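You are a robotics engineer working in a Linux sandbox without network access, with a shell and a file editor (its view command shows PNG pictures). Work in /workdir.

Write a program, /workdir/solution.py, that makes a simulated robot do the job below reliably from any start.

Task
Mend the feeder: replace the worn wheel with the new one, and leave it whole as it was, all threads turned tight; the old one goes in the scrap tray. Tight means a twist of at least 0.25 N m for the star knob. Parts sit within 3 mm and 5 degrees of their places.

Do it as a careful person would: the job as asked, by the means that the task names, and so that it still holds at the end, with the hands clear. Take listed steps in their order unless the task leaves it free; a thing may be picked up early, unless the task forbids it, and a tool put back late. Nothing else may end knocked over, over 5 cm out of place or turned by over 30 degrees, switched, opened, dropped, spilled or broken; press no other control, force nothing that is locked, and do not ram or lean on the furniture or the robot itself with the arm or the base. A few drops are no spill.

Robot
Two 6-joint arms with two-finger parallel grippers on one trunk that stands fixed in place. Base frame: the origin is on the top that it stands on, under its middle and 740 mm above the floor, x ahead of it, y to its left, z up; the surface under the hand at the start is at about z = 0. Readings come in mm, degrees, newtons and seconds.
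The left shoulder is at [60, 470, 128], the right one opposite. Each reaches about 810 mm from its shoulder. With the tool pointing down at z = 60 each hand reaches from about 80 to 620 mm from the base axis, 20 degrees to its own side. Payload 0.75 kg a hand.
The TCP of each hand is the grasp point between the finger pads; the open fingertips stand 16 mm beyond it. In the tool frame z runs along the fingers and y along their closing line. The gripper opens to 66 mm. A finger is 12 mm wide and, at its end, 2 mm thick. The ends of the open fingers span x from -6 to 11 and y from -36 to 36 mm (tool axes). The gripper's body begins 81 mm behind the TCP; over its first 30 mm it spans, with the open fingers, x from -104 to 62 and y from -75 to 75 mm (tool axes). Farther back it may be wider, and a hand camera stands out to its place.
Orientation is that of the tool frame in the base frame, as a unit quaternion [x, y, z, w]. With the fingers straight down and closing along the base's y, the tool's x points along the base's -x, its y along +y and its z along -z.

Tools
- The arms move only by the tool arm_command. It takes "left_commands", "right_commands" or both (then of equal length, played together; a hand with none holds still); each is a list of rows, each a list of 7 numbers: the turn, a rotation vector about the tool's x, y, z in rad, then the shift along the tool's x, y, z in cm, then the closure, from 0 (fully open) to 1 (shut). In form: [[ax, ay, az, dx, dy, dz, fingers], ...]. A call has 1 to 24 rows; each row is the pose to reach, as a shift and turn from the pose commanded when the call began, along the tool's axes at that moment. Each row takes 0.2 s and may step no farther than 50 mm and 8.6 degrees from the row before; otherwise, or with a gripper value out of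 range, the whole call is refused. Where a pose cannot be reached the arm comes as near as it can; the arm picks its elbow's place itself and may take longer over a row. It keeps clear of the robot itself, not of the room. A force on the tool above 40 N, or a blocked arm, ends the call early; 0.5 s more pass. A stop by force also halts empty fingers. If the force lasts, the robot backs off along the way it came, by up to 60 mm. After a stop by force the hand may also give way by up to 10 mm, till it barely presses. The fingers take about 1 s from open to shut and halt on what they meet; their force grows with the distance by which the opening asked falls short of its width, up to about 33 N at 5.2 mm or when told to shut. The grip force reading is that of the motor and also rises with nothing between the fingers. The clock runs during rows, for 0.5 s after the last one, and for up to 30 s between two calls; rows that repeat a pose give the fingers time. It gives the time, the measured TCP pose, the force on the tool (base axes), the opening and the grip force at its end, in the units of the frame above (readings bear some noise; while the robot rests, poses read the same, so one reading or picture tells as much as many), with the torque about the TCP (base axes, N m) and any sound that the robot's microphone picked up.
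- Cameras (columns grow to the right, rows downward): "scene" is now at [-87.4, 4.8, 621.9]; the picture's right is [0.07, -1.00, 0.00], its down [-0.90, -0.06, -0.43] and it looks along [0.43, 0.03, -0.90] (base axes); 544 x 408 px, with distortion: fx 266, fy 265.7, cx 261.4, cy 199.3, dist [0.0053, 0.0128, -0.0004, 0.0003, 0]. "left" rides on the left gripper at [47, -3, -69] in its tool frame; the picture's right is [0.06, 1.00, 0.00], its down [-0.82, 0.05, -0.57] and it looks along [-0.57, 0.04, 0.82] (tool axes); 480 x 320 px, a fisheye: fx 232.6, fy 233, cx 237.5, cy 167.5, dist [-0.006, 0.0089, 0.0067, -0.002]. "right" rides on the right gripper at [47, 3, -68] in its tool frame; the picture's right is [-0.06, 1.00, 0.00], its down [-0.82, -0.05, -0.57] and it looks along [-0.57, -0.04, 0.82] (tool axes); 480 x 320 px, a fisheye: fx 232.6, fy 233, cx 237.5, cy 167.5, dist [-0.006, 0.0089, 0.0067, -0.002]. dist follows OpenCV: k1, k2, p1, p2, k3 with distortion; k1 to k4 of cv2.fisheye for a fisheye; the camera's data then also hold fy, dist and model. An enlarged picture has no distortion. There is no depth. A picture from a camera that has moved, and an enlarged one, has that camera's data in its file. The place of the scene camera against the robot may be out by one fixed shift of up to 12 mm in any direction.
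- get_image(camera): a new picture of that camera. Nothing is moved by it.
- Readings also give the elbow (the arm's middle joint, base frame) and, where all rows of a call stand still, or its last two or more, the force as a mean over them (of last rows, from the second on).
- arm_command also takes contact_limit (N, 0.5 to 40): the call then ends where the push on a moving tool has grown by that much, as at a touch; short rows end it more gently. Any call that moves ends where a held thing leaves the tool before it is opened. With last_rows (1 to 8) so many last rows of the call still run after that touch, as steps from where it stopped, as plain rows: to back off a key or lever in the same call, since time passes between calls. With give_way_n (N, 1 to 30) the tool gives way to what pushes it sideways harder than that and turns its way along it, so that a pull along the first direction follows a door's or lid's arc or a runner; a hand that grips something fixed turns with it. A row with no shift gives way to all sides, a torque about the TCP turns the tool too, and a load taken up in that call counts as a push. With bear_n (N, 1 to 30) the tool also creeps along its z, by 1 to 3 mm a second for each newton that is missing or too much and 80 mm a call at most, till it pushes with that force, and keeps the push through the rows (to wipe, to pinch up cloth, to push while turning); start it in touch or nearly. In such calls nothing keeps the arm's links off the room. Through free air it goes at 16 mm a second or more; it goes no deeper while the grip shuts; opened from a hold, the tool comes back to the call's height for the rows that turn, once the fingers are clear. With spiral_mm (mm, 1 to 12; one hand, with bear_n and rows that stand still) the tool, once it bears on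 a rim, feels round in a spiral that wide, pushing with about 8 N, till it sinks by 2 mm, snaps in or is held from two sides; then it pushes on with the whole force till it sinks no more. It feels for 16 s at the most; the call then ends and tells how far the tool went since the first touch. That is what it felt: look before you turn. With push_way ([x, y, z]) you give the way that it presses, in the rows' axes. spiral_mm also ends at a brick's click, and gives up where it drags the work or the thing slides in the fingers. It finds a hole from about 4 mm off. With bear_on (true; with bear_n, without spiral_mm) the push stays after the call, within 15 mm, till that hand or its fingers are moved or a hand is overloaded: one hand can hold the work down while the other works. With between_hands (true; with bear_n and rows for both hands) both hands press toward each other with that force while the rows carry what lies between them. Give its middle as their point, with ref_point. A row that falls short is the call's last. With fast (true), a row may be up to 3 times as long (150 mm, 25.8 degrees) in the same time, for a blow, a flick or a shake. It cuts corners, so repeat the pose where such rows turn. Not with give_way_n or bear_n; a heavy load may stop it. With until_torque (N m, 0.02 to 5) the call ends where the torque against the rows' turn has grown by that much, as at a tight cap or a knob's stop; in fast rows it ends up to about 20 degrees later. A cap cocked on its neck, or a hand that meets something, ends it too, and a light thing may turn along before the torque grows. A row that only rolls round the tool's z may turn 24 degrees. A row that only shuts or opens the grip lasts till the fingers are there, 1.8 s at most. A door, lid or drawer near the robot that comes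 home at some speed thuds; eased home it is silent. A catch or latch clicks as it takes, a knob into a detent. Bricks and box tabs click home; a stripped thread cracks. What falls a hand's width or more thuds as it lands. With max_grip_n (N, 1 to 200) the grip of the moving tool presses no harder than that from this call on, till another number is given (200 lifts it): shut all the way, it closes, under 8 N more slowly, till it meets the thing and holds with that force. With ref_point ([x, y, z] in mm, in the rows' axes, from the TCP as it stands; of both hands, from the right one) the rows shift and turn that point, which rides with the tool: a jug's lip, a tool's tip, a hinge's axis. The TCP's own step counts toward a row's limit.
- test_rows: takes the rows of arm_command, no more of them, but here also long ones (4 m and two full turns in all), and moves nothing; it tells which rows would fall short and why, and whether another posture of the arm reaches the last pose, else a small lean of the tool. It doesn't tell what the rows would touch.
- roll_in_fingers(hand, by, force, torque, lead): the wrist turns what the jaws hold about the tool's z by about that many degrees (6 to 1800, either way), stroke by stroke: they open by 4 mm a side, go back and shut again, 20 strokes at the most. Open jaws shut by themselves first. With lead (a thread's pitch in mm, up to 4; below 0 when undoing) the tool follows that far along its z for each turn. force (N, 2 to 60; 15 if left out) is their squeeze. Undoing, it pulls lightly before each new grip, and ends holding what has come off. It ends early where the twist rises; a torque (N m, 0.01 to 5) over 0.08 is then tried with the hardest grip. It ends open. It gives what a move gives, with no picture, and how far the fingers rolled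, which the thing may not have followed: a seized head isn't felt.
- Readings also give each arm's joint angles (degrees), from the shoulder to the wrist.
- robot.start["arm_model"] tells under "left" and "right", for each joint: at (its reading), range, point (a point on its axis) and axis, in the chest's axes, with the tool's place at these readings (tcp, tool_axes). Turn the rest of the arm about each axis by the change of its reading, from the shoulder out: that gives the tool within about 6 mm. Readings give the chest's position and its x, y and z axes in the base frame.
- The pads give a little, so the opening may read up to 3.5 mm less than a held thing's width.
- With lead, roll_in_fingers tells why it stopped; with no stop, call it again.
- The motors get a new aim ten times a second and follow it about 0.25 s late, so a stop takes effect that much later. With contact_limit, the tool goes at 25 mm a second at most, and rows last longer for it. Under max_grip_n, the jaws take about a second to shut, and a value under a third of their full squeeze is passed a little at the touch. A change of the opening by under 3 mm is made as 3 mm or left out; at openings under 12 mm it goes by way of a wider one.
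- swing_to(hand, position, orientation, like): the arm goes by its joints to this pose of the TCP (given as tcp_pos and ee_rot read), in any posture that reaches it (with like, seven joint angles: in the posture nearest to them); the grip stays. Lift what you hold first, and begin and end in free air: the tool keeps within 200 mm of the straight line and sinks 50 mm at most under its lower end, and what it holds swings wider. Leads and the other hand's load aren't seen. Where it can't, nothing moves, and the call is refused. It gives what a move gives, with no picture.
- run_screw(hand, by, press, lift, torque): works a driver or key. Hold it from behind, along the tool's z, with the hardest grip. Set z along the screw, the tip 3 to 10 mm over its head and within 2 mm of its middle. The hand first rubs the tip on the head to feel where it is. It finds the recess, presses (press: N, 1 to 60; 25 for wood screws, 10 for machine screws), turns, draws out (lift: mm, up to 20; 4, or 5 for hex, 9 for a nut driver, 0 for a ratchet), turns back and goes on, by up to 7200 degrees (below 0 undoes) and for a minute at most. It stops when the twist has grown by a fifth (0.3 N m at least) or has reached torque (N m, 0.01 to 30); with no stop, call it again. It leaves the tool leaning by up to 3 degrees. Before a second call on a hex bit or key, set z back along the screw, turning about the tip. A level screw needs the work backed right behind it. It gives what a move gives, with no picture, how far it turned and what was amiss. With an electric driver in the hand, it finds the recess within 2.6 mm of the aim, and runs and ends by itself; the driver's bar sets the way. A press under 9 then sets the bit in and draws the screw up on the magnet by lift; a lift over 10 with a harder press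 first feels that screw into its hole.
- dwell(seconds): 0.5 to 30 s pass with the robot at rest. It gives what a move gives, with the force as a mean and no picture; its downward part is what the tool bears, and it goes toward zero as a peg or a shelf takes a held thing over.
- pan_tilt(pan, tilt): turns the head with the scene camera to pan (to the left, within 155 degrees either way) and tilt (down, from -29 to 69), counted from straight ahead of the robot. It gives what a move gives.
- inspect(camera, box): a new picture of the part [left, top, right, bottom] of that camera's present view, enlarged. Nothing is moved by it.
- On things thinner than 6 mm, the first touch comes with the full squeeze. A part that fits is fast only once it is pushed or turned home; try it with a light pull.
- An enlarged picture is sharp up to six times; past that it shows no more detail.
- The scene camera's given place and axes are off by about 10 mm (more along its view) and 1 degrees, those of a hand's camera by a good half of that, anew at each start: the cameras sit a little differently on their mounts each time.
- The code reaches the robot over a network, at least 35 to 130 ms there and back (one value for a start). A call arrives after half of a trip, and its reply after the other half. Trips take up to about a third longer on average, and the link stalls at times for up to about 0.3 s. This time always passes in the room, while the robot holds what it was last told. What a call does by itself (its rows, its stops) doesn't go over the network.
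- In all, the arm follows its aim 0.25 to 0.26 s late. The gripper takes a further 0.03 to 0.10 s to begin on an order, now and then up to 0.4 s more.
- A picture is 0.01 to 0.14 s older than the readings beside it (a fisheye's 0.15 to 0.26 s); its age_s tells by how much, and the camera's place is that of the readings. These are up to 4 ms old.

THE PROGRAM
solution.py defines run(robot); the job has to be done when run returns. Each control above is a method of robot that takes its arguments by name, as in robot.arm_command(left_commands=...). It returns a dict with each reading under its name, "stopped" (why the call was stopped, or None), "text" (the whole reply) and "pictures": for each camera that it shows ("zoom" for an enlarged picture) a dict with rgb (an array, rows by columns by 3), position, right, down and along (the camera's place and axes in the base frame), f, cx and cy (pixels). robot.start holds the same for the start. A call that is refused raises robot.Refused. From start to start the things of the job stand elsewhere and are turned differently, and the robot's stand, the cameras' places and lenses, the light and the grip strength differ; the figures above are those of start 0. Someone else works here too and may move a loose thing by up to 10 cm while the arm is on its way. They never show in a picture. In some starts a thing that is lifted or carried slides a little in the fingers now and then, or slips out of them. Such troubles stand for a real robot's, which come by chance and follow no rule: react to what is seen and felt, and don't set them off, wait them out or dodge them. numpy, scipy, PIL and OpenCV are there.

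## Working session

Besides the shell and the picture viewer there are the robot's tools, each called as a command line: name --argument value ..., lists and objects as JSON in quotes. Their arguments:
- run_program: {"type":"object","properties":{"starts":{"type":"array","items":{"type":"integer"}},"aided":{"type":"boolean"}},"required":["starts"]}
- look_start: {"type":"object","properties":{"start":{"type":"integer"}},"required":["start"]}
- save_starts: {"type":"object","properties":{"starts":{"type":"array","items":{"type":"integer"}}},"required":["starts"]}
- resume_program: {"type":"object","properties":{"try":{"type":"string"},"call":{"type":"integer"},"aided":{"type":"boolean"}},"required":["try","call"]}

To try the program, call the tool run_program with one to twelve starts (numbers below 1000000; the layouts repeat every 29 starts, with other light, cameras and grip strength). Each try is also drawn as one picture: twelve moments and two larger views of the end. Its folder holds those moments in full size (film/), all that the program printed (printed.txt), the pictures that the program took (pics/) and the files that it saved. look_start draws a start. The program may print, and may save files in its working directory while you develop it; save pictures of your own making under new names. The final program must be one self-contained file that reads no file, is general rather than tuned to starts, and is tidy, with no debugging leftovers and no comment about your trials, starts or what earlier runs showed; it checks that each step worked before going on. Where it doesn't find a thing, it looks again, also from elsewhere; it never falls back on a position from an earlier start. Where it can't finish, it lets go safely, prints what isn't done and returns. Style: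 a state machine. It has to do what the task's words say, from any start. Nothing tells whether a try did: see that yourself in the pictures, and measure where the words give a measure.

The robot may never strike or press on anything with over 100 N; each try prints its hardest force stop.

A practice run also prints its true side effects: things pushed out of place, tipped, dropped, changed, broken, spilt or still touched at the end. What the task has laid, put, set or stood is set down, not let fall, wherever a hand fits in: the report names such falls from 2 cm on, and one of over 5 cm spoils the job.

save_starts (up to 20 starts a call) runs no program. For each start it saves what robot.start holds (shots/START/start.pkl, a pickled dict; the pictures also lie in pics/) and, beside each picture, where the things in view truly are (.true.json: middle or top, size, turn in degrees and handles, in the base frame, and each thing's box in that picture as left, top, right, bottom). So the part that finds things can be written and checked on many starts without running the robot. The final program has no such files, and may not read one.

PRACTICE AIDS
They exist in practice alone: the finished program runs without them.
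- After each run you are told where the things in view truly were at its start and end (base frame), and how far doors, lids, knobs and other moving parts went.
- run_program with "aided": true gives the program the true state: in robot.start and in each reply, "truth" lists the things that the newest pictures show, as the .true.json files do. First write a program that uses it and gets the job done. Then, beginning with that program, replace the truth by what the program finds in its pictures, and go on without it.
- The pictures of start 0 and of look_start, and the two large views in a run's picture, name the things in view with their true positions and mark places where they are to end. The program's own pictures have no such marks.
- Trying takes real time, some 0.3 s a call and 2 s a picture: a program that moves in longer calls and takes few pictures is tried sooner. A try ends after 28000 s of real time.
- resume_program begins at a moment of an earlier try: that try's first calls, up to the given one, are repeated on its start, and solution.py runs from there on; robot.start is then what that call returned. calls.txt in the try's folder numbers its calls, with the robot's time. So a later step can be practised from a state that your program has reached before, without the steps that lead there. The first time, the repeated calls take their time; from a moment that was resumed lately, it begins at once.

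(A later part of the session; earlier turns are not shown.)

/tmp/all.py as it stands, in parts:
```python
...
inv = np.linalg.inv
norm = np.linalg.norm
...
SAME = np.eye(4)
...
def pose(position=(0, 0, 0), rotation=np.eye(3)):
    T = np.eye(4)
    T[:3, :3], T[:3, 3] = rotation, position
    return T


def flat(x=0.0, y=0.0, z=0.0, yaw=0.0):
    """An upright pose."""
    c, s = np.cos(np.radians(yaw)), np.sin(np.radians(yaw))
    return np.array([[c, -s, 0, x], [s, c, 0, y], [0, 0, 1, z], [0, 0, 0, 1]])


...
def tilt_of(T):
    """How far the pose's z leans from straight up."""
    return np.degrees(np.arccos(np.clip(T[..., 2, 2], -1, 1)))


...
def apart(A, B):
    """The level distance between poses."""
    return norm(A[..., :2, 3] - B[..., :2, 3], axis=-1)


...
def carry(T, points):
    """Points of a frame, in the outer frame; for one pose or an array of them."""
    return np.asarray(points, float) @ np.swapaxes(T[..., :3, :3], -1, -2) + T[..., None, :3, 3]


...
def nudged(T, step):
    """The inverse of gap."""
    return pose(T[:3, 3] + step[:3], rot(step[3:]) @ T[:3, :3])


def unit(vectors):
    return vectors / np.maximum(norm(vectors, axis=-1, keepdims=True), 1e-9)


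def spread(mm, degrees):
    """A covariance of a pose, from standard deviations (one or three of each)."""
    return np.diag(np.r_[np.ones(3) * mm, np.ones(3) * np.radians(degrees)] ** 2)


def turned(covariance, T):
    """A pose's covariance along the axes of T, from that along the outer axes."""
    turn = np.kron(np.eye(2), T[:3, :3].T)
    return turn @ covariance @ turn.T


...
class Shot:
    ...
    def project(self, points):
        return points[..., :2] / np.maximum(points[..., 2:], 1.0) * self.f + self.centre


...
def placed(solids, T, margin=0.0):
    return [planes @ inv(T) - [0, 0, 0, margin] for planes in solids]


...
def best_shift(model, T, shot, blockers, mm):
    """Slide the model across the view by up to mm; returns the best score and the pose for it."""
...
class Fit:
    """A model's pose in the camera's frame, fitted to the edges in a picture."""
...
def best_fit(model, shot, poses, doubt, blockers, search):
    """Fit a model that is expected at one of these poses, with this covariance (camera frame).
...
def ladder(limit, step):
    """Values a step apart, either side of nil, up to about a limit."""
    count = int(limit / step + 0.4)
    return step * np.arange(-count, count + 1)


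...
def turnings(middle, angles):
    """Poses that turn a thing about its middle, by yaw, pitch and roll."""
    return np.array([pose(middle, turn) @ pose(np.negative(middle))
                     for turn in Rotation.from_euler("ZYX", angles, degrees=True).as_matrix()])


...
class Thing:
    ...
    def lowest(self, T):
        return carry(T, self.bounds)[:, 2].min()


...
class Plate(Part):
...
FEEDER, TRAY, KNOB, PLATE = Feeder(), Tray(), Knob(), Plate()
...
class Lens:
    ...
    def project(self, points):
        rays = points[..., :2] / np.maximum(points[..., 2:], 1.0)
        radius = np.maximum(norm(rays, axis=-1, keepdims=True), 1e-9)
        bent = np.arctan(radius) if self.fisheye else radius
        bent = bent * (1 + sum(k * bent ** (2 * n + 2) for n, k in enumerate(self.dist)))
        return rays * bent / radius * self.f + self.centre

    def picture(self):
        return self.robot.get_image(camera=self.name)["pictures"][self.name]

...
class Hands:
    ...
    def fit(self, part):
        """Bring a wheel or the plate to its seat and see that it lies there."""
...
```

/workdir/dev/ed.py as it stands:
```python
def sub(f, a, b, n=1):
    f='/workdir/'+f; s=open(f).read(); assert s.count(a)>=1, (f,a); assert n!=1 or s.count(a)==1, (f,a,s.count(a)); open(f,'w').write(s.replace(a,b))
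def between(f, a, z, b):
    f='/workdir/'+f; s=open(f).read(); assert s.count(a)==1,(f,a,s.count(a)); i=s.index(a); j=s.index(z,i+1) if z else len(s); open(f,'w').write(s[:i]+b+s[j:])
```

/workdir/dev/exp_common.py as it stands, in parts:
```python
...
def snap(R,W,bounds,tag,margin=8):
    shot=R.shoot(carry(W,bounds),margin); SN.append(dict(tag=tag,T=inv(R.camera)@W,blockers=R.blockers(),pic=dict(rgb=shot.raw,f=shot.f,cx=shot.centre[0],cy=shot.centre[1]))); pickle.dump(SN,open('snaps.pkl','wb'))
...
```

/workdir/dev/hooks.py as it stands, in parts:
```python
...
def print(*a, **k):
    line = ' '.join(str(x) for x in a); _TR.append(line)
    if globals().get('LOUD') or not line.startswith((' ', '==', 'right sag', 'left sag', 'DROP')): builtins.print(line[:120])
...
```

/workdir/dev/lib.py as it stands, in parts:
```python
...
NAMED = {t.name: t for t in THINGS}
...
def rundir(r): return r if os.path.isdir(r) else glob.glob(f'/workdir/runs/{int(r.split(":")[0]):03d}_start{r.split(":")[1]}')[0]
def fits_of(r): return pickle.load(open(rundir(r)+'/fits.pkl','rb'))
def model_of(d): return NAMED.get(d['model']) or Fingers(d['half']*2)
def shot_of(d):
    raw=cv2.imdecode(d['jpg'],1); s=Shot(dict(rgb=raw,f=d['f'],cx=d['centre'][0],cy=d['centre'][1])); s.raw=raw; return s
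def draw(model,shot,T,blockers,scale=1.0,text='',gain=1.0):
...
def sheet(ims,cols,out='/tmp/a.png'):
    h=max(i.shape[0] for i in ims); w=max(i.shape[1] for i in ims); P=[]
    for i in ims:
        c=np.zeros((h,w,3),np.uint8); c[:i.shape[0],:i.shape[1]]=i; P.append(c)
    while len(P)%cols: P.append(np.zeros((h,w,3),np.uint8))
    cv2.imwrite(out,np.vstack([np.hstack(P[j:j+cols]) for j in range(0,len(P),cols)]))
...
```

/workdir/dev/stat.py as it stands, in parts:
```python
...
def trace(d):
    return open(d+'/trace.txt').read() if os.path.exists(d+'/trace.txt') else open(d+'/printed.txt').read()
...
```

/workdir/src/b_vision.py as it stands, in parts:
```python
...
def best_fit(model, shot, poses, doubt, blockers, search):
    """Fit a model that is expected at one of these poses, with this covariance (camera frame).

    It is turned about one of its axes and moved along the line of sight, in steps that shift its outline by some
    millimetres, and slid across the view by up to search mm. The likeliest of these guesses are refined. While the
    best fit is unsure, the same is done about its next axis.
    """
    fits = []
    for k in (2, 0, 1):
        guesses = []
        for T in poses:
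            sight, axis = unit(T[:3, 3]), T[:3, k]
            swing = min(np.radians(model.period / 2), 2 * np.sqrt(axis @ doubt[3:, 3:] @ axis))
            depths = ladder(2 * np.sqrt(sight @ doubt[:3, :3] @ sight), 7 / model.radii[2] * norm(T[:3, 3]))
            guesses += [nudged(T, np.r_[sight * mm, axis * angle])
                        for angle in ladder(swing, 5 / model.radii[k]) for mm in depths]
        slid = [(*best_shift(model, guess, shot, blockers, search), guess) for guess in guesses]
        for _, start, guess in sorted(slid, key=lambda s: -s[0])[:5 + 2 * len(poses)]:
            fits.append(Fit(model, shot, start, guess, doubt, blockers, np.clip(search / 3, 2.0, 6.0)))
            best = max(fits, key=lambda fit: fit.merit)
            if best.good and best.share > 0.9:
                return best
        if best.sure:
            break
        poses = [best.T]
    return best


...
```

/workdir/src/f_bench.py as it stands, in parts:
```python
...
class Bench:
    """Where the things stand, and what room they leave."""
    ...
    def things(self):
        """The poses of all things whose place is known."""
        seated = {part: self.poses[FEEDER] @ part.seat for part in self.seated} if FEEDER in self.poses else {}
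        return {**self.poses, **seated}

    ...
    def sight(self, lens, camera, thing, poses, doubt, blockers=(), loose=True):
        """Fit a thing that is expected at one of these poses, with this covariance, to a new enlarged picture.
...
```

View /tmp/a.png

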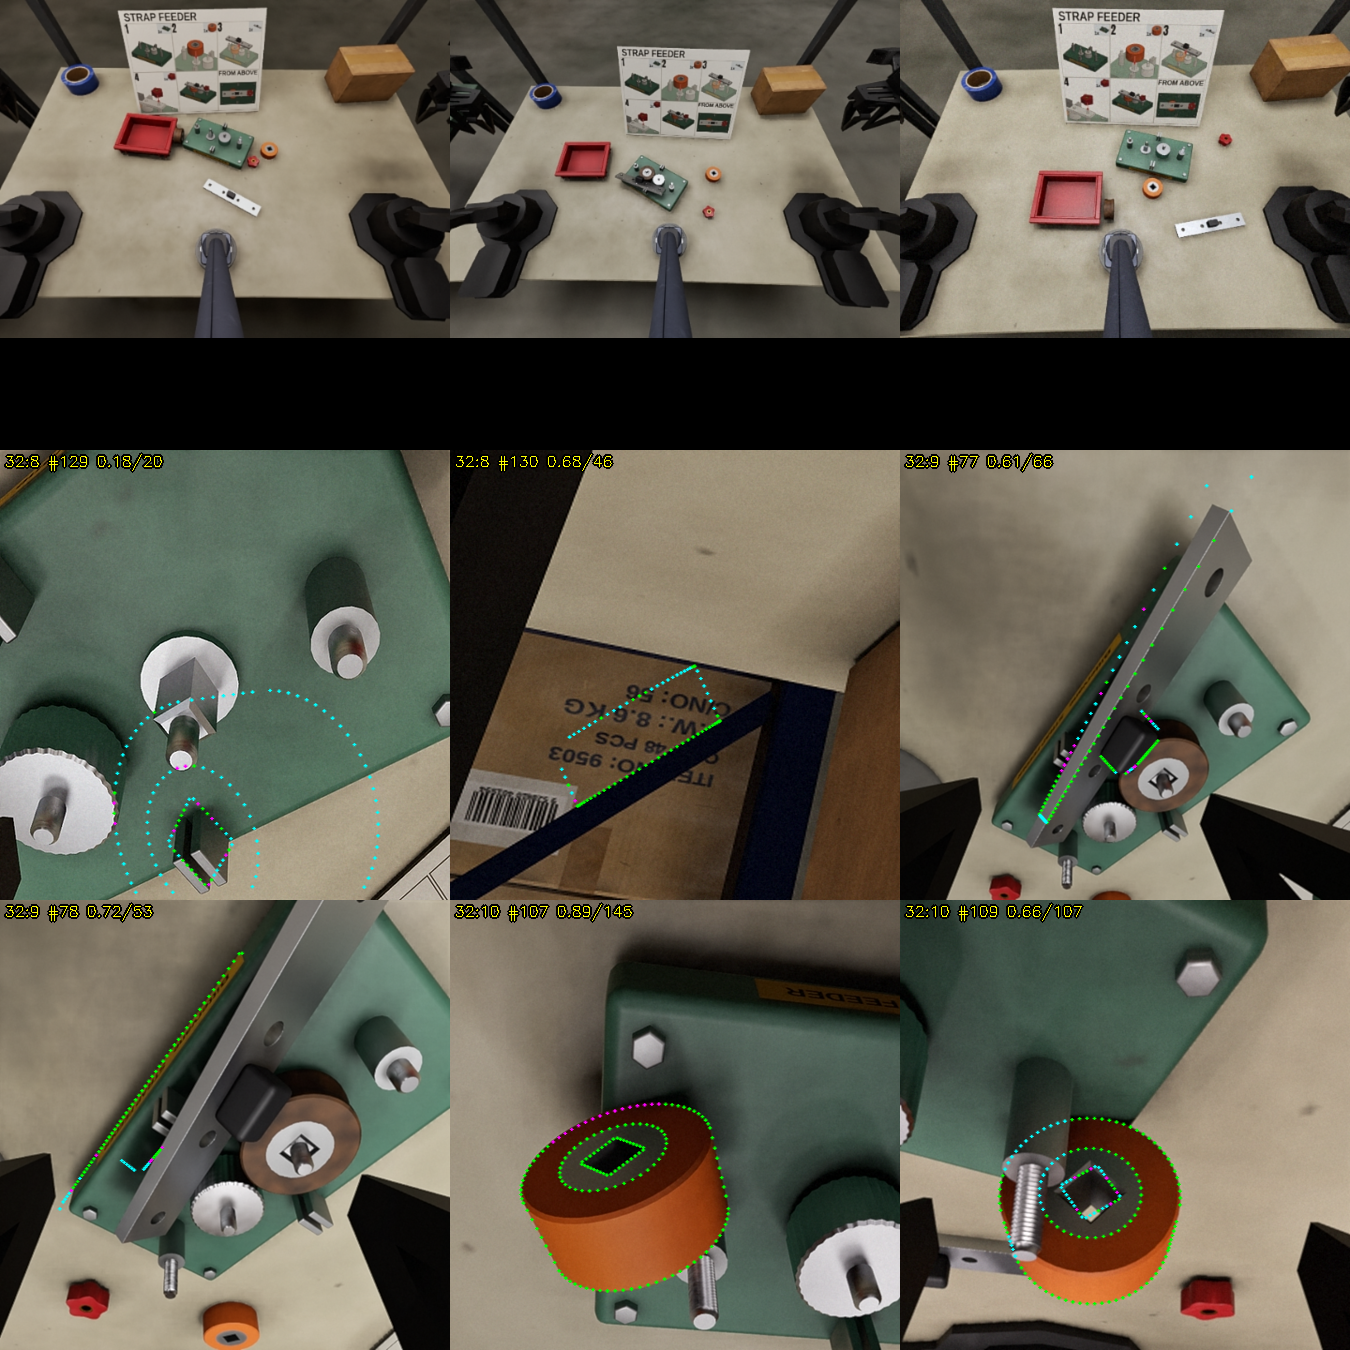

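```bash
cd /workdir && cat dev/slips.py | head -30; python3 dev/slips.py 2>&1 | tail -30 | cut -c1-200; grep -n "worn wheel 0\.[4-9]\|hunches" runs/032_start8/trace.txt | awk -F'[][]' '$2>471' | cut -c1-130 | head -24
```

```text
exec(open('/workdir/dev/lib.py').read())
import re
for run in sys.argv[1:]:
  for d in sorted(glob.glob(f'/workdir/runs/{int(run):03d}_start*')):
    t=open(d+'/trace.txt').read(); L={l[0]:l for l in pickle.load(open(d+'/log.pkl','rb'))}
    for m in re.finditer(r'\[(\d+)\] STOPPED (.*left the tool)',t):
        c=int(m.group(1)); ks=[k for k in L if k<=c]; g=max(k for k in ks if k<c and L[k][8]>L[ks[-2]][8]+5)
        what=re.search(r'Could not ([a-z ]+)',t[m.end():]).group(1)
        print(d[-11:],what,m.group(2)[11:18],'gripped at',L[ks[ks.index(g)+1]][7][:3,3],'before',L[ks[-2]][7][:3,3],'at stop',L[ks[-1]][7][:3,3],'calls since grip',c-g)
354:   [474] hunches worn wheel [ 443. -580.   22.    0.] [ 403. -576.   22.    0.]
362:    [482] #130 left sees worn wheel 0.68/46 BAD off [-14.25  -7.64  23.32  37.81  25.94 100.42] sd [1.49 6.89 1.59 3.22 0.3  3
366:   [487] hunches worn wheel [338. 123.  22.   0.] [242. 213.  22.   0.]
374:    [495] #138 right sees worn wheel 0.69/97 BAD off [   0.59  -17.05    4.06  -29.91 -116.92 -120.05] sd [0.18 0.55 0.54 0.57
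378:   [500] hunches worn wheel [ 198. -583.   22.    0.] [ 327. -583.   22.    0.]
389:   [510] hunches worn wheel [ 418. -566.   22.    0.] [ 130. -566.   22.    0.]
396:    [517] #153 left sees worn wheel 0.66/49 BAD off [ -6.68  38.87   3.15  67.14 -26.07  24.83] sd [0.27 0.43 1.15 0.84 4.7  1
397:    [518] #154 left sees worn wheel 0.59/40 BAD off [  1.12  -2.54  11.15  37.23  26.89 100.68] sd [2.16 9.93 2.04 3.24 0.31 3
400:   [520] hunches worn wheel [325. 258.  22.   0.] [462.  78.  22.   0.]
407:    [527] #161 left sees worn wheel 0.66/49 BAD off [  7.83  -8.05  22.63 -19.94  78.84 120.21] sd [1.63 0.78 2.18 0.62 4.49 2
408:    [528] #162 left sees worn wheel 0.80/35 BAD off [-10.32   3.93   6.35  92.52 -70.96 -81.5 ] sd [ 4.57 12.62 14.86  4.86  0
411:   [531] hunches worn wheel [ 119. -325.   22.    0.] [ 137. -512.   22.    0.]
418:    [538] #169 left sees worn wheel 0.59/46 BAD off [ 24.83   4.93  -5.66  87.47   1.48 -16.26] sd [0.32 0.38 0.94 0.91 4.93 0
422:   [541] hunches worn wheel [ 414. -576.   22.    0.] [   3. -353.   22.    0.]
429:    [548] #177 left sees worn wheel 0.56/36 BAD off [-10.33 -20.65 -41.7   63.5  -99.18 -76.07] sd [0.46 1.8  4.17 4.44 1.99 1
430:    [549] #178 left sees worn wheel 0.59/41 BAD off [-12.89  -8.92  23.31  33.76  29.32  90.39] sd [1.46 6.04 1.37 3.24 0.31 3
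434:   [554] hunches worn wheel [460.  26.  22.   0.] [341. 123.  22.   0.]
441:    [561] #185 right sees worn wheel 0.55/9 BAD off [-11.94  16.74 117.2   69.59  16.55  53.77] sd [3.55 7.6  8.6  3.65 4.65 3
446:   [567] hunches worn wheel [-48.  58.  22.   0.] [-48. 296.  22.   0.]
458:   [579] hunches worn wheel [382.   7.  22.   0.] [253. -32.  22.   0.]
469:   [589] hunches worn wheel [211. -11.  22.   0.] [ 236. -308.   22.    0.]
477:    [597] #210 right sees worn wheel 0.51/12 BAD off [ -4.42 -13.11  -4.54  53.1   47.78 119.87] sd [14.3   4.75 12.89  4.39  
480:   [600] hunches worn wheel [48.  9. 22.  0.] [ -12. -378.   22.    0.]
491:   [610] hunches worn wheel [ 11. 306.  22.   0.] [258.  37.  22.   0.]
```

```bash
cd /workdir && python3 dev/slips.py 16 18 19 20 23 2>&1 | cut -c1-200; cat > /tmp/m.py <<'E'
exec(open('/workdir/dev/lib.py').read())
ims=[]
for run,ks in (('32:8',[138,145,146,153,161,162]),):
    F=fits_of(run)
    for k in ks:
        d=F[k]; s=shot_of(d); ims.append(draw(model_of(d),s,d['T'],d['blockers'],400/s.raw.shape[1],f"{run} #{k} {d['share']:.2f}/{d['count']}"))
sheet(ims,3)
E
python3 /tmp/m.py; awk '/TRUE \[689\]/{p=1} p' runs/032_start7/trace.txt | cut -c1-130 | grep "worn wheel 0\.[5-9]\|travel\|hunch\|find worn" | head -24
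```

```text
Traceback (most recent call last):
  File "/workdir/dev/slips.py", line 5, in <module>
    t=open(d+'/trace.txt').read(); L={l[0]:l for l in pickle.load(open(d+'/log.pkl','rb'))}
      ~~~~^^^^^^^^^^^^^^^^
FileNotFoundError: [Errno 2] No such file or directory: '/workdir/runs/016_start0/trace.txt'
   [689] hunches worn wheel [98. 11. 22.  0.] [128. 185.  22.   0.] [136.  15.  22.   0.]
   [690] travel left [294.5 329.5 100.  135. ] miss [-0.5  -1.2   1.3  -0.04 -0.11 -0.33] lean 0 q [  0.  63. -14.] J7 14 stretch 
   [692] travel left [ 97.56  44.47 158.01  90.  ] miss [ 0.36 -2.73  1.21 -0.29 -0.08  0.01] lean 15 q [ 2. 61. -6.] J7 6 stretch
   [693] hunches worn wheel [ 384. -104.   22.    0.] [110.  36.  22.   0.]
    [700] #182 left sees worn wheel 0.59/88 BAD off [ 12.52  38.14   3.94  87.82  34.71 -36.66] sd [0.09 0.18 0.48 0.33 2.18 0.32]
   [701] find worn wheel False None tilt 0
   [703] travel left [239.9 479.3 230.  180. ] miss [ 2.   -0.6   1.   -0.23  0.   -0.34] lean 0 q [-0. 94. -3.] J7 3 stretch 350 
   [705] travel right [ 97.56 -22.2  158.01 -90.  ] miss [-0.26  1.79 -1.18  0.36 -0.18 -0.01] lean 15 q [ 2. 61. -7.] J7 -6 stret
   [706] hunches worn wheel [114.  13.  22.   0.] [-18.  98.  22.   0.]
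    [713] #190 right sees worn wheel 0.67/112 BAD off [ 18.04  16.39   3.67  86.38 -22.64  20.91] sd [0.2  0.33 0.7  0.33 2.84 0.3
    [714] #191 right sees worn wheel 0.64/97 BAD off [   2.26  -11.57    3.57  -32.58 -110.76 -110.34] sd [0.1  0.25 0.46 0.35 2.7
   [714] find worn wheel False None tilt 0
   [716] travel right [ 239.9 -479.5  230.   180. ] miss [ 0.48  0.65 -0.06 -0.01 -0.11 -0.37] lean 0 q [ 1. 94. -5.] J7 -4 stretc
   [718] travel left [130.9   11.13 158.01   0.  ] miss [-0.8  -0.87  0.61 -0.14  0.07 -0.21] lean 15 q [  14.   89. -106.] J7 106
   [719] hunches worn wheel [ 27. -96.  22.   0.] [ 27. 120.  22.   0.]
    [726] #198 left sees worn wheel 0.73/60 off [  10.89   14.06    6.63  -23.6  -116.45 -115.7 ] sd [0.34 0.16 0.8  0.39 5.   0.3
   [727] find worn wheel True [107.61  25.31  26.76 178.39] tilt 91
   [729] travel left [113.02  38.04 104.51 178.62] miss [ 0.22  0.54  0.21  0.31 -0.05  0.  ] lean 2 q [ 2. 72. 80.] J7 -80 stretc
    [730] #200 left sees worn wheel 0.71/56 off [ -0.81  -1.71   4.69   5.15 -10.98  -0.73] sd [1.13 0.14 2.42 0.62 4.98 0.6 ] exp
   [731] travel left [118.71  31.37  77.92 179.22] miss [-0.19  0.87 -2.58  0.72  0.29 -0.14] lean 11 q [ 9. 77. 74.] J7 -75 stret
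    [732] #201 left sees worn wheel 0.59/40 BAD off [  3.19  -3.71 -13.43  -9.28 -10.46  -1.65] sd [0.87 0.29 2.71 0.82 4.98 0.51]
    [733] #202 left sees worn wheel 0.62/38 BAD off [  4.2   -3.84 -12.47  -9.41  -9.88  -1.46] sd [1.37 0.47 3.91 1.06 4.98 0.58]
   [737] travel left [239.9 479.3 230.  180. ] miss [ 0.1   0.6   1.6   0.11 -0.34  0.11] lean 0 q [ 0. 94. -3.] J7 3 stretch 351 
   [742] find worn wheel False None tilt 0
```

View /tmp/a.png

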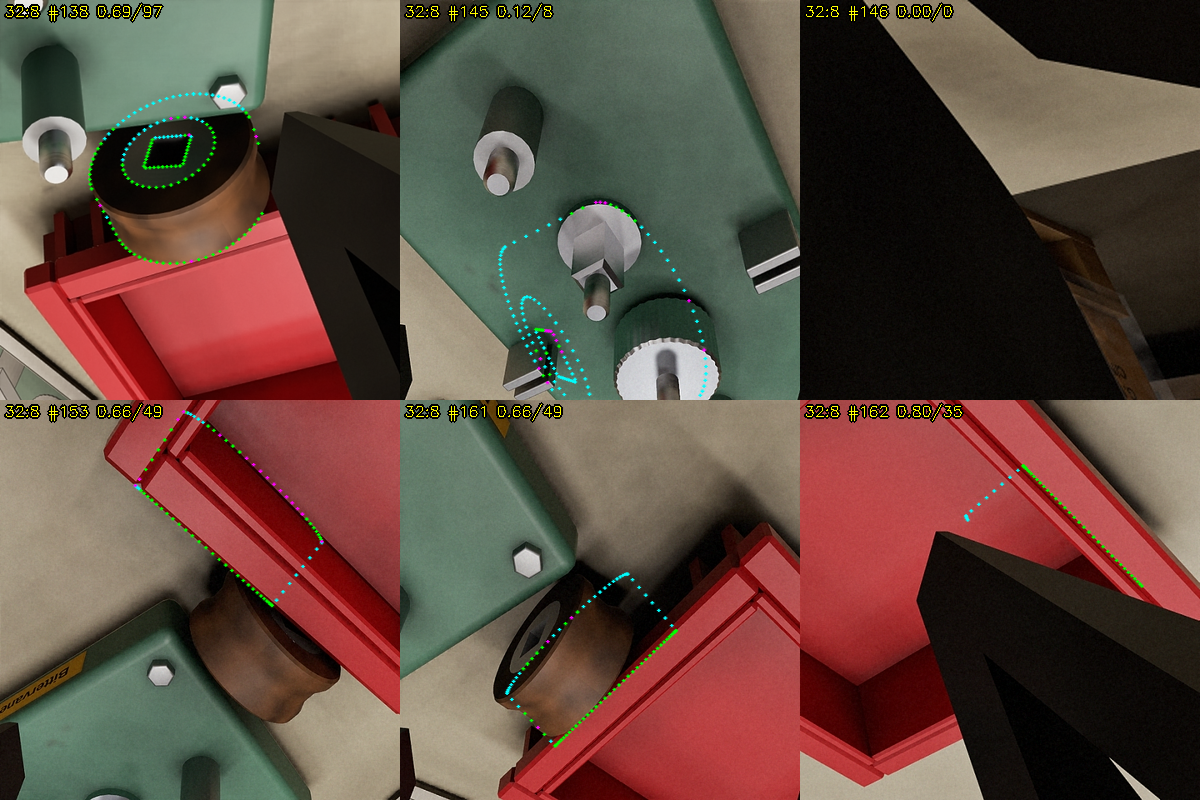

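```bash
cd /workdir && python3 dev/slips.py 18 19 20 23 2>&1 | cut -c1-200; grep -c . runs/023_start42/trace.txt
```

```text
Traceback (most recent call last):
  File "/workdir/dev/slips.py", line 5, in <module>
    t=open(d+'/trace.txt').read(); L={l[0]:l for l in pickle.load(open(d+'/log.pkl','rb'))}
      ~~~~^^^^^^^^^^^^^^^^
FileNotFoundError: [Errno 2] No such file or directory: '/workdir/runs/018_start10/trace.txt'
545
```

```bash
cd /workdir && sed -i "s#t=open(d+'/trace.txt').read()#t=open(d+('/trace.txt' if os.path.exists(d+'/trace.txt') else '/printed.txt')).read()#" dev/slips.py; python3 dev/slips.py 16 18 19 20 23 2>&1 | cut -c1-200; grep -l "Could not" runs/01[689]*/printed.txt runs/02[03]*/printed.txt | while read f; do echo $f $(grep -h "Could not" $f | head -2 | cut -c1-110); done
```

```text
019_start16 put the worn wheel in the scrap tray row 1 ( gripped at [309.36 -52.6   53.27] before [309.25 -51.62  86.98] at stop [308.65 -52.02  88.78] calls since grip 18
019_start20 put the bridge plate back row 11  gripped at [ 363.27 -138.82   26.93] before [ 362.93 -138.07   39.25] at stop [ 251.66 -132.92   88.15] calls since grip 8
019_start20 put the bridge plate back row 1 ( gripped at [ 288.54 -124.6    27.58] before [ 287.68 -124.77   39.69] at stop [ 288.61 -120.     23.54] calls since grip 7
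019_start28 put the bridge plate back row 5 ( gripped at [169.26 -62.61  26.36] before [169.36 -63.41  37.82] at stop [244.86 -36.89  80.08] calls since grip 8
020_start20 fit the new wheel row 7 ( gripped at [ 286.76 -356.3    20.05] before [ 287.13 -357.21   33.51] at stop [ 257.68 -276.61   44.5 ] calls since grip 7
020_start29 put the bridge plate back row 6 ( gripped at [  -2.16 -218.98   27.14] before [  -2.65 -218.71   39.03] at stop [  70.96 -160.28   39.26] calls since grip 8
020_start30 fit the new wheel row 8 ( gripped at [ 223.04 -199.37   21.15] before [ 222.3  -199.48   33.19] at stop [273.47 -59.4   92.63] calls since grip 8
020_start33 put the worn wheel in the scrap tray row 8 ( gripped at [206.5   99.16  54.67] before [206.72  98.   101.13] at stop [222.64 257.93  96.65] calls since grip 18
023_start42 put the worn wheel in the scrap tray row 2 ( gripped at [301.45 -38.09  55.45] before [300.97 -36.89  93.31] at stop [301.36 -38.17  99.67] calls since grip 16
runs/016_start3/printed.txt Could not fit the new wheel: the new wheel is not where it was.
runs/018_start11/printed.txt Could not fit the new wheel: the new wheel is not where it was.
runs/018_start7/printed.txt Could not take the bridge plate off: the bridge plate has shifted in the fingers. Could not free the hands: the bridge plate has shifted in the fingers.
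runs/019_start16/printed.txt Could not put the worn wheel in the scrap tray: stopped in row 1 (left hand): the held thing left the tool; th
runs/019_start18/printed.txt Could not put the worn wheel in the scrap tray: the feeder is not where it was. Could not put the worn wheel in the scrap tray: the feeder is not where it was.
runs/019_start20/printed.txt Could not put the bridge plate back: stopped in row 11 (right hand): the held thing left the tool; the command Could not put the bridge plate back: stopped in row 1 (right hand): the held thing left the tool; the commande
runs/019_start28/printed.txt Could not put the bridge plate back: the bridge plate is not where it was. Could not put the bridge plate back: stopped in row 5 (right hand): the held thing left the tool; the commande
runs/020_start20/printed.txt Could not fit the new wheel: stopped in row 7 (right hand): the held thing left the tool; the commanded pose i
runs/020_start27/printed.txt Could not fit the new wheel: the new wheel is not where it was.
runs/020_start28/printed.txt Could not fit the new wheel: the new wheel is not where it was.
runs/020_start29/printed.txt Could not put the bridge plate back: the bridge plate is not where it was. Could not put the bridge plate back: stopped in row 6 (right hand): the held thing left the tool; the commande
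runs/020_start30/printed.txt Could not fit the new wheel: stopped in row 8 (right hand): the held thing left the tool; the commanded pose i
runs/020_start33/printed.txt Could not put the worn wheel in the scrap tray: stopped in row 8 (left hand): the held thing left the tool; th Could not search with the hand cameras: cannot find the worn wheel.
runs/023_start39/printed.txt Could not put the bridge plate back: the bridge plate is not where it was.
runs/023_start42/printed.txt Could not put the worn wheel in the scrap tray: stopped in row 2 (left hand): the held thing left the tool; th
runs/023_start44/printed.txt Could not fit the new wheel: the new wheel is not where it was.
```

```bash
cd /workdir && python3 - <<'E'
exec(open('dev/ed.py').read())
between('src/f_bench.py','    def sight(self','    def hunches','''    def sight(self, lens, camera, thing, poses, doubt, blockers=(), loose=True):
        """Fit a thing that is expected at one of these poses, with this covariance, to a new enlarged picture.

        A loose thing may have been turned over or end for end, so its twin poses are tried too. A loose part that
        may lie on top of other things is also tried as if they hid nothing of it.
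        """
        expected = inv(camera) @ np.array(poses)
        search = np.clip(2.5 * np.sqrt(doubt.diagonal()[:2].max()), 4.0, 32.0)
        on_top = loose and isinstance(thing, Part) and thing.lowest(poses[0]) > 20
        others = {other: inv(camera) @ P for other, P in self.things().items()
                  if other is not thing and apart(P, poses[0]) < 220}

        def hiding(seen):
            near = {**others, **{part: seen @ part.seat for part in self.seated if thing is FEEDER}}
            solids = [planes for other, P in near.items() for planes in placed(other.hull, P, 1.5)]
            return [[*blockers]] * int(on_top) + [[*blockers, *solids]]

        shot = lens.shoot(carry(expected, thing.bounds).reshape(-1, 3), search)
        seen = best_fit(thing, shot, expected, turned(doubt, camera), hiding(expected[0])[0], search).T
        fits = [Fit(thing, shot, seen @ twin, seen @ twin, spread(20, 5), solids, 3.0 if n else 1.5)
                for n, twin in enumerate(thing.twins if loose else [SAME]) for solids in hiding(seen)]
        return max(fits, key=lambda fit: fit.merit + 4 * (fit is fits[0]))

''')
E
cat > dev/refit.py <<'E'
"""refit.py run:start k...  re-runs Bench.sight on recorded shots"""
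exec(open('/workdir/dev/lib.py').read())
import re
class L:
    def __init__(s,shot): s.s=shot
    def shoot(s,*a): return s.s
def refit(run,k,cache={}):
    if run not in cache:
        d=rundir(run); cache[run]=(fits_of(run),pickle.load(open(d+'/states.pkl','rb')),{int(m.group(2)):int(m.group(1)) for m in re.finditer(r'\[(\d+)\] #(\d+) ',open(d+'/trace.txt').read())})
    F,S,C=cache[run]; d=F[k]; snap=[s for c,n,s in S if c<C[k]][-1]
    b=Bench([]); b.poses={NAMED[n]:T for n,T in snap['poses'].items()}; b.seated={NAMED[n] for n in snap['seated']}
    thing=model_of(d); poses=d['camera']@d['expected']
    if len(poses)>2: poses=poses[0]@inv(OLD.get(thing.name,thing.tumbles[0]))@thing.tumbles
    t=time.process_time(); f=b.sight(L(shot_of(d)),d['camera'],thing,poses,d['doubt'],d['blockers'][:4] if d['tag']!='scene' else [],d['loose'])
    W=d['camera']@f.T
    txt=f"{run} #{k} {d['share']:.2f}/{d['count']} > {f.share:.2f}/{f.count} m{f.merit:.0f}"
    print(txt,thing.name,carry(W,[(thing.bounds.min(0)+thing.bounds.max(0))/2])[0].round(),f'tilt {tilt_of(W):.0f} low {thing.lowest(W):.0f} {time.process_time()-t:.0f}s',flush=True)
    return draw(thing,f.shot,f.T,f.blockers,330/f.shot.raw.shape[1],txt)
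OLD={}
if __name__=='__main__':
    ims=[]
    for a in sys.argv[1:]:
        if ':' in a: run=a
        else: ims.append(refit(run,int(a)))
    sheet(ims,4)
E
OMP_NUM_THREADS=1 python3 dev/refit.py 32:8 138 161 32:10 109 110 32:7 182 190 191 198 200 201 32:9 77 78
```

```text
32:8 #138 0.69/97 > 0.92/81 m76 worn wheel [341. 118.  26.] tilt 90 low -0 7s
32:8 #161 0.66/49 > 0.66/49 m31 worn wheel [322. 123.  50.] tilt 65 low 21 19s
32:10 #109 0.66/107 > 0.66/107 m69 new wheel [ 241. -105.   72.] tilt 87 low 45 1s
32:10 #110 0.65/105 > 0.65/105 m65 new wheel [ 241. -105.   72.] tilt 87 low 45 3s
32:7 #182 0.59/88 > 0.65/85 m52 worn wheel [109.  38.  27.] tilt 92 low 0 21s
32:7 #190 0.67/112 > 0.67/112 m73 worn wheel [115.  16.  26.] tilt 89 low -1 18s
32:7 #191 0.64/97 > 0.64/97 m59 worn wheel [116.  13.  25.] tilt 91 low -1 18s
32:7 #198 0.73/60 > 0.73/60 m45 worn wheel [109.  37.  28.] tilt 91 low 2 16s
32:7 #200 0.71/56 > 0.71/56 m40 worn wheel [107.  36.  32.] tilt 85 low 5 1s
32:7 #201 0.59/40 > 0.59/40 m21 worn wheel [111.  32.  17.] tilt 94 low -10 1s
32:9 #77 0.61/66 > 0.61/66 m36 bridge plate [160. 100.  76.] tilt 54 low 29 17s
32:9 #78 0.72/53 > 0.72/53 m38 bridge plate [124.  47.  24.] tilt 13 low 7 15s
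```

View /tmp/a.png

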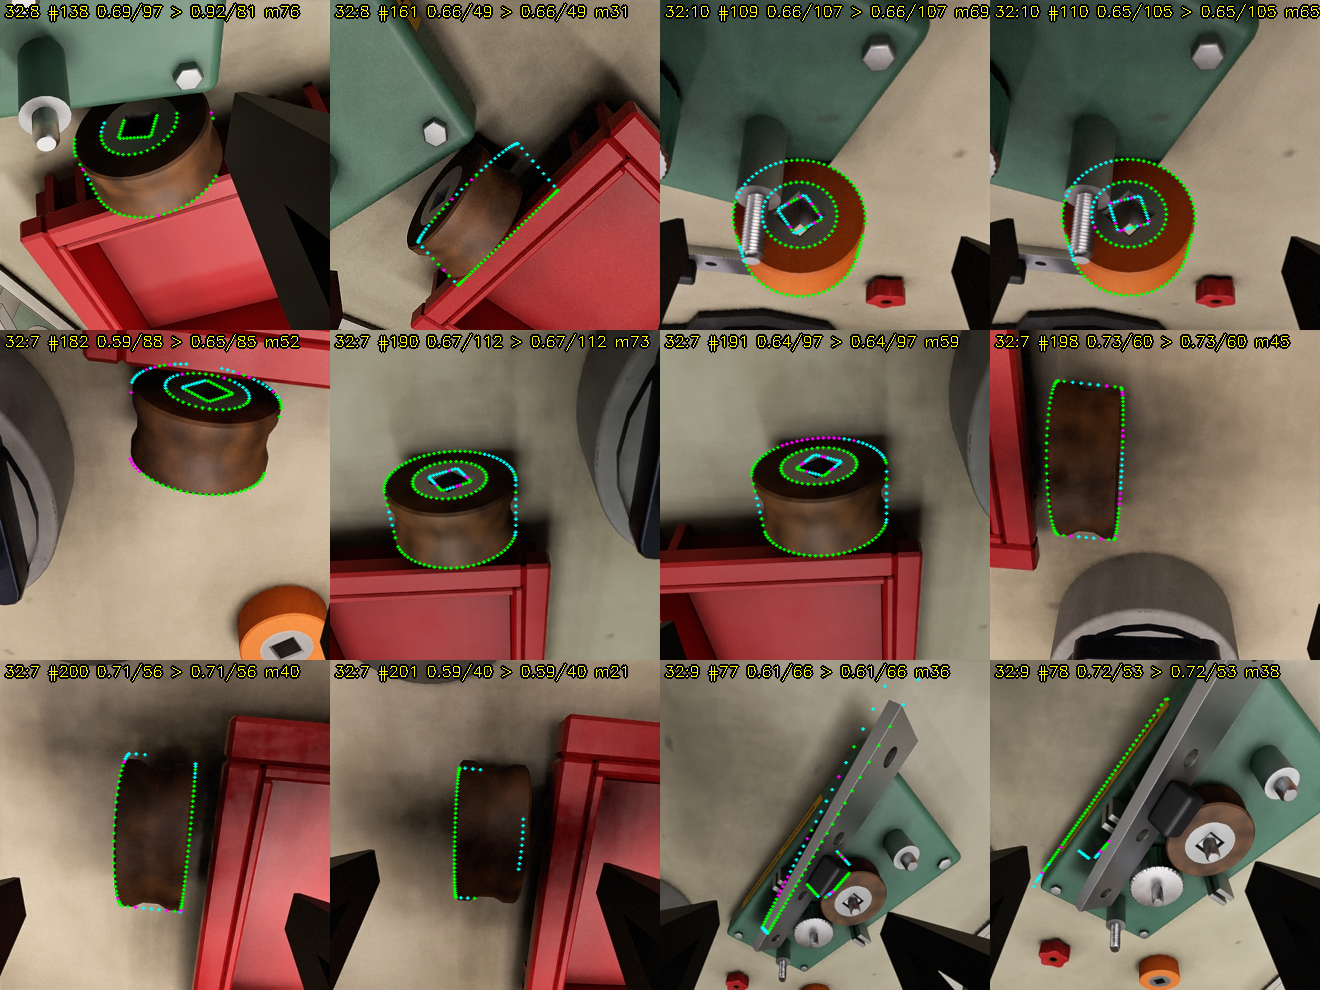

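```bash
cd /workdir && cat > /tmp/m.py <<'E'
exec(open('/workdir/dev/lib.py').read())
from collections import defaultdict
D=defaultdict(list)
for d in sorted(glob.glob('/workdir/runs/023_start*')+glob.glob('/workdir/runs/032_start*')):
    for f in fits_of(d):
        if f['tag']=='scene' and f.get('loose') and f['model'] not in('feeder','scrap tray') and f['doubt'][0,0]>50:
            m=f['count']*(1.7-0.7/max(f['share'],.01)); D[f['model'],f['good']].append((round(m),round(f['share'],2),int(f['count']),d[-11:]))
for k,v in sorted(D.items()):
    v.sort(reverse=not k[1]); print(k,len(v),[(a,float(b),c,e[:3]+e[-3:]) for a,b,c,e in v[:4]])
F=fits_of('32:9'); d=F[77]; s=shot_of(d); cam=d['camera']; W=cam@d['T']; rng=np.random.default_rng(0); R=[]
for i in range(260):
    T=flat(*(np.array([178,95,58])+OFF+rng.normal(0,3,3)),67+rng.normal(0,3))@pose(rotation=Rotation.from_euler('YX',[rng.uniform(-20,20),rng.choice([-1,1])*rng.uniform(25,50)],degrees=True).as_matrix())@flat(yaw=180*rng.integers(2))@flat(2,0,-13) if (OFF:=np.array([-12,-5,0])) is not None else 0
    T=inv(cam)@T; T=best_shift(PLATE,T,s,d['blockers'][:4],15)[1]
    R.append(Fit(PLATE,s,T,T,spread(15,8),d['blockers'][:4],5.0))
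R.sort(key=lambda f:-f.merit)
for f in R[:5]: W=cam@f.T; print(f.share,f.count,W[:3,3],Rotation.from_matrix(W[:3,:3]).as_euler('ZYX',True),unit(inv(f.T)[:3,3]))
print(Rotation.from_matrix((cam@d['expected'][0])[:3,:3]).as_euler('ZYX',True),(cam@d['expected'][0])[:3,3])
sheet([draw(PLATE,s,f.T,f.blockers,600/s.raw.shape[1],f'{f.share:.2f}/{f.count}') for f in R[:2]],2)
E
sed -i 's/^for i in range(260):/OFF=np.array([-12,-5,0])\nfor i in range(260):/; s/ if (OFF:=np.array(\[-12,-5,0\])) is not None else 0//' /tmp/m.py; grep -m1 "find feeder" runs/032_start9/trace.txt; OMP_NUM_THREADS=1 python3 /tmp/m.py
```

```text
   [13] find feeder True [ 175.75   40.14    0.   -122.54] tilt 0
('bridge plate', np.False_) 47 [(28, 0.49, 103, '/03rt8'), (27, 0.49, 103, '/03rt9'), (26, 0.49, 102, '/03rt8'), (26, 0.49, 102, '/03rt8')]
('bridge plate', True) 92 [(86, 0.71, 122, '/03rt7'), (92, 0.72, 126, '/03rt7'), (144, 0.78, 180, '/03rt8'), (144, 0.78, 180, '/03rt8')]
('new wheel', np.False_) 4 [(-40, 0.16, 15, '032t10'), (-41, 0.16, 15, '032t10'), (-77, 0.1, 14, '/03rt7'), (-97, 0.12, 23, '/03rt7')]
('new wheel', True) 112 [(82, 0.7, 116, '/03rt7'), (82, 0.71, 116, '/03rt7'), (127, 0.87, 141, '/03rt7'), (130, 0.89, 143, '/03rt7')]
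('star knob', False) 12 [(10, 0.72, 13, '032t10'), (2, 0.5, 6, '032t11'), (0, 0.0, 0, '032t11'), (0, 0.0, 0, '032t11')]
('star knob', True) 118 [(109, 0.88, 120, '023t45'), (110, 0.89, 121, '023t45'), (111, 0.89, 121, '023t45'), (118, 0.89, 129, '/03rt8')]
('worn wheel', np.False_) 13 [(-33, 0.23, 25, '/03rt7'), (-34, 0.22, 23, '/03rt7'), (-40, 0.16, 15, '/03rt8'), (-40, 0.15, 13, '/03rt8')]
('worn wheel', True) 65 [(118, 0.89, 129, '023t43'), (118, 0.89, 129, '023t43'), (119, 0.89, 130, '023t43'), (123, 0.91, 133, '023t43')]
0.9354838709677419 203 [153.39  84.75  48.53] [-113.75   -6.41  -39.46] [-0.27 -0.81  0.52]
0.9354838709677419 203 [153.4   84.74  48.53] [-113.74   -6.38  -39.4 ] [-0.27 -0.81  0.52]
0.9354838709677419 203 [153.39  84.75  48.54] [-113.74   -6.39  -39.44] [-0.27 -0.81  0.52]
0.9354838709677419 203 [153.38  84.75  48.54] [-113.74   -6.37  -39.46] [-0.27 -0.81  0.52]
0.9354838709677419 203 [153.34  84.77  48.54] [-113.74   -6.37  -39.64] [-0.27 -0.81  0.52]
[  72.    0. -110.] [146.76  74.65  32.74]
```

View /tmp/a.png

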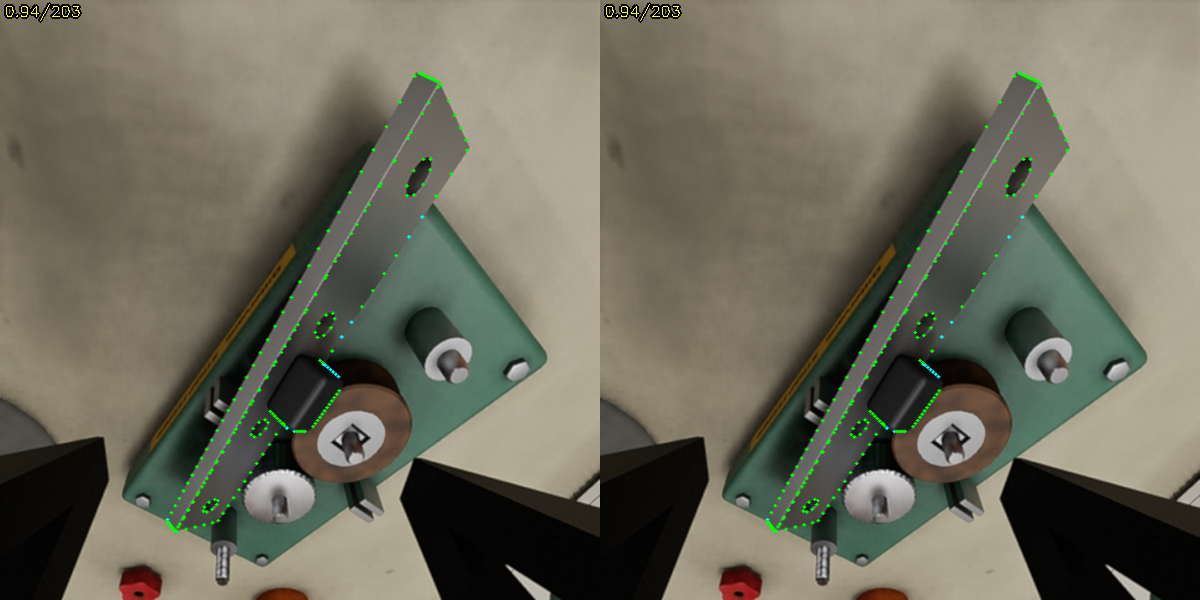

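```bash
cd /workdir && cat > /tmp/l.py <<'E'
exec(open('/workdir/dev/lib.py').read())
for d in sorted(glob.glob('/workdir/runs/02[89]_start*')+glob.glob('/workdir/runs/03[0-2]_start*')):
    print(d[14:],[(k,f['model'][:2],f"{f['share']:.2f}/{f['count']}") for k,f in enumerate(fits_of(d)) if len(f.get('expected',[]))>2 and k<200 and not (d.endswith('t8') and k>140)])
E
python3 /tmp/l.py; cat > /tmp/m.py <<'E'
exec(open('/workdir/dev/refit.py').read().split("if __name__")[0])
OLD['bridge plate']=PLATE.tumbles[0]
Plate.tumbles=turnings((-2, 0, 8), [(yaw, pitch, roll) for yaw in (0,180) for pitch in (0, 15, -15) for roll in range(-110, 111, 22)])
refit('32:9',77); refit('32:9',78)
E
OMP_NUM_THREADS=1 python3 /tmp/m.py
```

```text
028_start0 [(14, 'br', '0.97/206')]
029_start3 [(16, 'br', '0.82/129')]
030_start2 [(29, 'br', '0.60/129'), (30, 'br', '0.48/98'), (32, 'br', '0.92/110')]
031_start2 [(7, 'ne', '1.00/84')]
032_start10 [(87, 'st', '0.84/109'), (107, 'ne', '0.89/145'), (117, 'ne', '1.00/161')]
032_start11 [(155, 'st', '0.74/64')]
032_start6 []
032_start7 [(89, 'br', '0.98/204'), (182, 'wo', '0.59/88'), (183, 'wo', '0.00/0'), (190, 'wo', '0.67/112'), (191, 'wo', '0.64/97'), (198, 'wo', '0.73/60'), (199, 'wo', '0.00/0')]
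032_start8 [(129, 'wo', '0.18/20'), (130, 'wo', '0.68/46'), (137, 'wo', '0.20/27'), (138, 'wo', '0.69/97')]
032_start9 [(77, 'br', '0.61/66'), (78, 'br', '0.72/53'), (95, 'br', '0.63/77'), (96, 'br', '0.63/12'), (102, 'br', '0.80/78')]
32:9 #77 0.61/66 > 0.54/53 m22 bridge plate [160.  84.  45.] tilt 69 low 3 36s
32:9 #78 0.72/53 > 0.72/53 m38 bridge plate [124.  47.  24.] tilt 13 low 7 30s
```

```bash
cd /workdir && cat > /tmp/m.py <<'E'
exec(open('/workdir/dev/lib.py').read())
import itertools
def study(run,k,true=None):
    d=fits_of(run)[k]; s=shot_of(d); cam=d['camera']; model=model_of(d); B=d['blockers'][:4]; doubt=turned(d['doubt'],cam)
    true=d['T'] if true is None else inv(cam)@true
    G=[]
    for T in d['expected']:
        sight, axis = unit(T[:3, 3]), T[:3, 2]
        swing = min(np.radians(model.period / 2), 2 * np.sqrt(axis @ doubt[3:, 3:] @ axis))
        depths = ladder(2 * np.sqrt(sight @ doubt[:3, :3] @ sight), 7 / model.radii[2] * norm(T[:3, 3]))
        G += [nudged(T, np.r_[sight * mm, axis * angle]) for angle in ladder(swing, 5 / model.radii[2]) for mm in depths]
    t=time.process_time(); S=sorted([(*best_shift(model,g,s,B,32),g) for g in G],key=lambda x:-x[0]); t1=time.process_time()
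    px=s.project(carry(true,model.bounds))
    def err(T): return norm(s.project(carry(T,model.bounds))[:,None]-px,axis=2).min(1).mean()*true[2,3]/s.f
    E=np.array([err(x[1]) for x in S]); o=np.argsort(E)[:8]
    print(run,k,len(G),f'{t1-t:.0f}s top',np.round([x[0] for x in S[:3]],2),'true score',round(best_shift(model,true,s,B,32)[0],2),'near:',[(int(i),round(float(E[i]),1),round(float(S[i][0]),2)) for i in o])
    Fs=[Fit(model,s,x[1],x[2],doubt,B,6.0) for x in S[:400]]
    print('   fit time',round(time.process_time()-t1),'hits',[(i,round(float(f.merit))) for i,f in enumerate(Fs) if err(f.T)<2.5][:12],'best',round(max(f.merit for f in Fs)))
study('32:9',77,pose([153.39,84.75,48.53],Rotation.from_euler('ZYX',[-113.75,-6.41,-39.46],degrees=True).as_matrix()))
study('32:9',95,pose([153.39,84.75,48.53],Rotation.from_euler('ZYX',[-113.75,-6.41,-39.46],degrees=True).as_matrix()))
study('29:3',16); study('28:0',14)
E
OMP_NUM_THREADS=1 python3 /tmp/m.py
```

```text
32:9 77 1155 19s top [0.7  0.69 0.68] true score 0.68 near: [(210, 3.1, 0.52), (379, 4.4, 0.48), (426, 4.8, 0.47), (622, 5.0, 0.44), (974, 5.1, 0.35), (339, 5.3, 0.48), (791, 5.7, 0.4), (396, 5.7, 0.47)]
   fit time 7 hits [(379, 75)] best 129
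32:9 95 1155 18s top [0.71 0.71 0.69] true score 0.69 near: [(195, 3.1, 0.53), (141, 3.2, 0.55), (373, 4.4, 0.48), (440, 4.7, 0.47), (985, 5.0, 0.34), (648, 5.2, 0.44), (322, 5.5, 0.49), (372, 5.6, 0.48)]
   fit time 7 hits [(141, 90), (373, 90)] best 112
29:3 16 1155 21s top [0.73 0.7  0.7 ] true score 0.76 near: [(133, 3.9, 0.48), (527, 3.9, 0.39), (445, 4.3, 0.4), (32, 4.5, 0.58), (241, 4.5, 0.44), (330, 4.6, 0.43), (315, 4.7, 0.43), (263, 4.8, 0.44)]
   fit time 7 hits [] best 88
28:0 14 1155 19s top [0.73 0.72 0.72] true score 0.84 near: [(40, 2.6, 0.64), (190, 2.7, 0.51), (2, 3.0, 0.72), (1, 3.5, 0.72), (33, 3.6, 0.65), (12, 3.8, 0.69), (17, 3.8, 0.68), (351, 3.9, 0.43)]
   fit time 7 hits [(1, 202), (2, 202), (12, 202), (17, 202), (19, 202), (33, 202), (35, 181), (40, 202), (41, 202), (47, 202), (59, 173), (78, 200)] best 202
```

```bash
cd /workdir && python3 - <<'E'
exec(open('dev/ed.py').read())
sub('src/b_vision.py','[:5 + 2 * len(poses)]','[:12 * len(poses) - 5]')
E
(OMP_NUM_THREADS=1 python3 dev/refit.py 32:9 77 78 95 102 29:3 16 30:2 29 30 32 > /tmp/o1; cp /tmp/a.png /tmp/a1.png) & OMP_NUM_THREADS=1 python3 dev/refit.py 32:8 161 153 32:7 182 183 32:11 155 > /tmp/o2; wait; cat /tmp/o1 /tmp/o2; grep -h TRUE runs/030_start2/trace.txt | sed -n 2p;  grep -m1 "find feeder" runs/030_start2/trace.txt
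```

```text
32:9 #77 0.61/66 > 0.69/111 m77 bridge plate [145.  75.  34.] tilt 129 low 18 24s
32:9 #78 0.72/53 > 0.72/53 m38 bridge plate [124.  47.  24.] tilt 13 low 7 19s
32:9 #95 0.63/77 > 0.73/158 m117 bridge plate [163.  90.  60.] tilt 43 low 26 24s
32:9 #102 0.80/78 > 0.83/85 m73 bridge plate [143.  90.  38.] tilt 110 low 15 24s
29:3 #16 0.82/129 > 0.82/129 m109 bridge plate [ 240. -102.   44.] tilt 101 low 28 26s
30:2 #29 0.60/129 > 0.60/129 m68 bridge plate [ 325. -365.  -13.] tilt 80 low -37 35s
30:2 #30 0.48/98 > 0.48/98 m23 bridge plate [362. -29.  13.] tilt 111 low -5 24s
30:2 #32 0.92/110 > 0.92/110 m103 bridge plate [ 326. -367.    9.] tilt 113 low -12 26s
32:8 #161 0.66/49 > 0.66/49 m31 worn wheel [322. 123.  50.] tilt 65 low 21 28s
32:8 #153 0.66/49 > 0.69/56 m38 worn wheel [305. 146.  25.] tilt 71 low -4 24s
32:7 #182 0.59/88 > 0.65/85 m52 worn wheel [109.  38.  27.] tilt 92 low 0 26s
32:7 #183 0.00/0 > 0.00/0 m-0 worn wheel [ 384. -104.   34.] tilt 0 low 22 0s
32:11 #155 0.74/64 > 0.74/64 m48 star knob [ 313. -176.   16.] tilt 90 low -3 7s
 TRUE [669] bridge plate ([305.0, -373.0, 13.0], 114) SEEN None None next SEARCH
   [613] find feeder True [253.07 -94.2    0.   -93.53] tilt 0
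```

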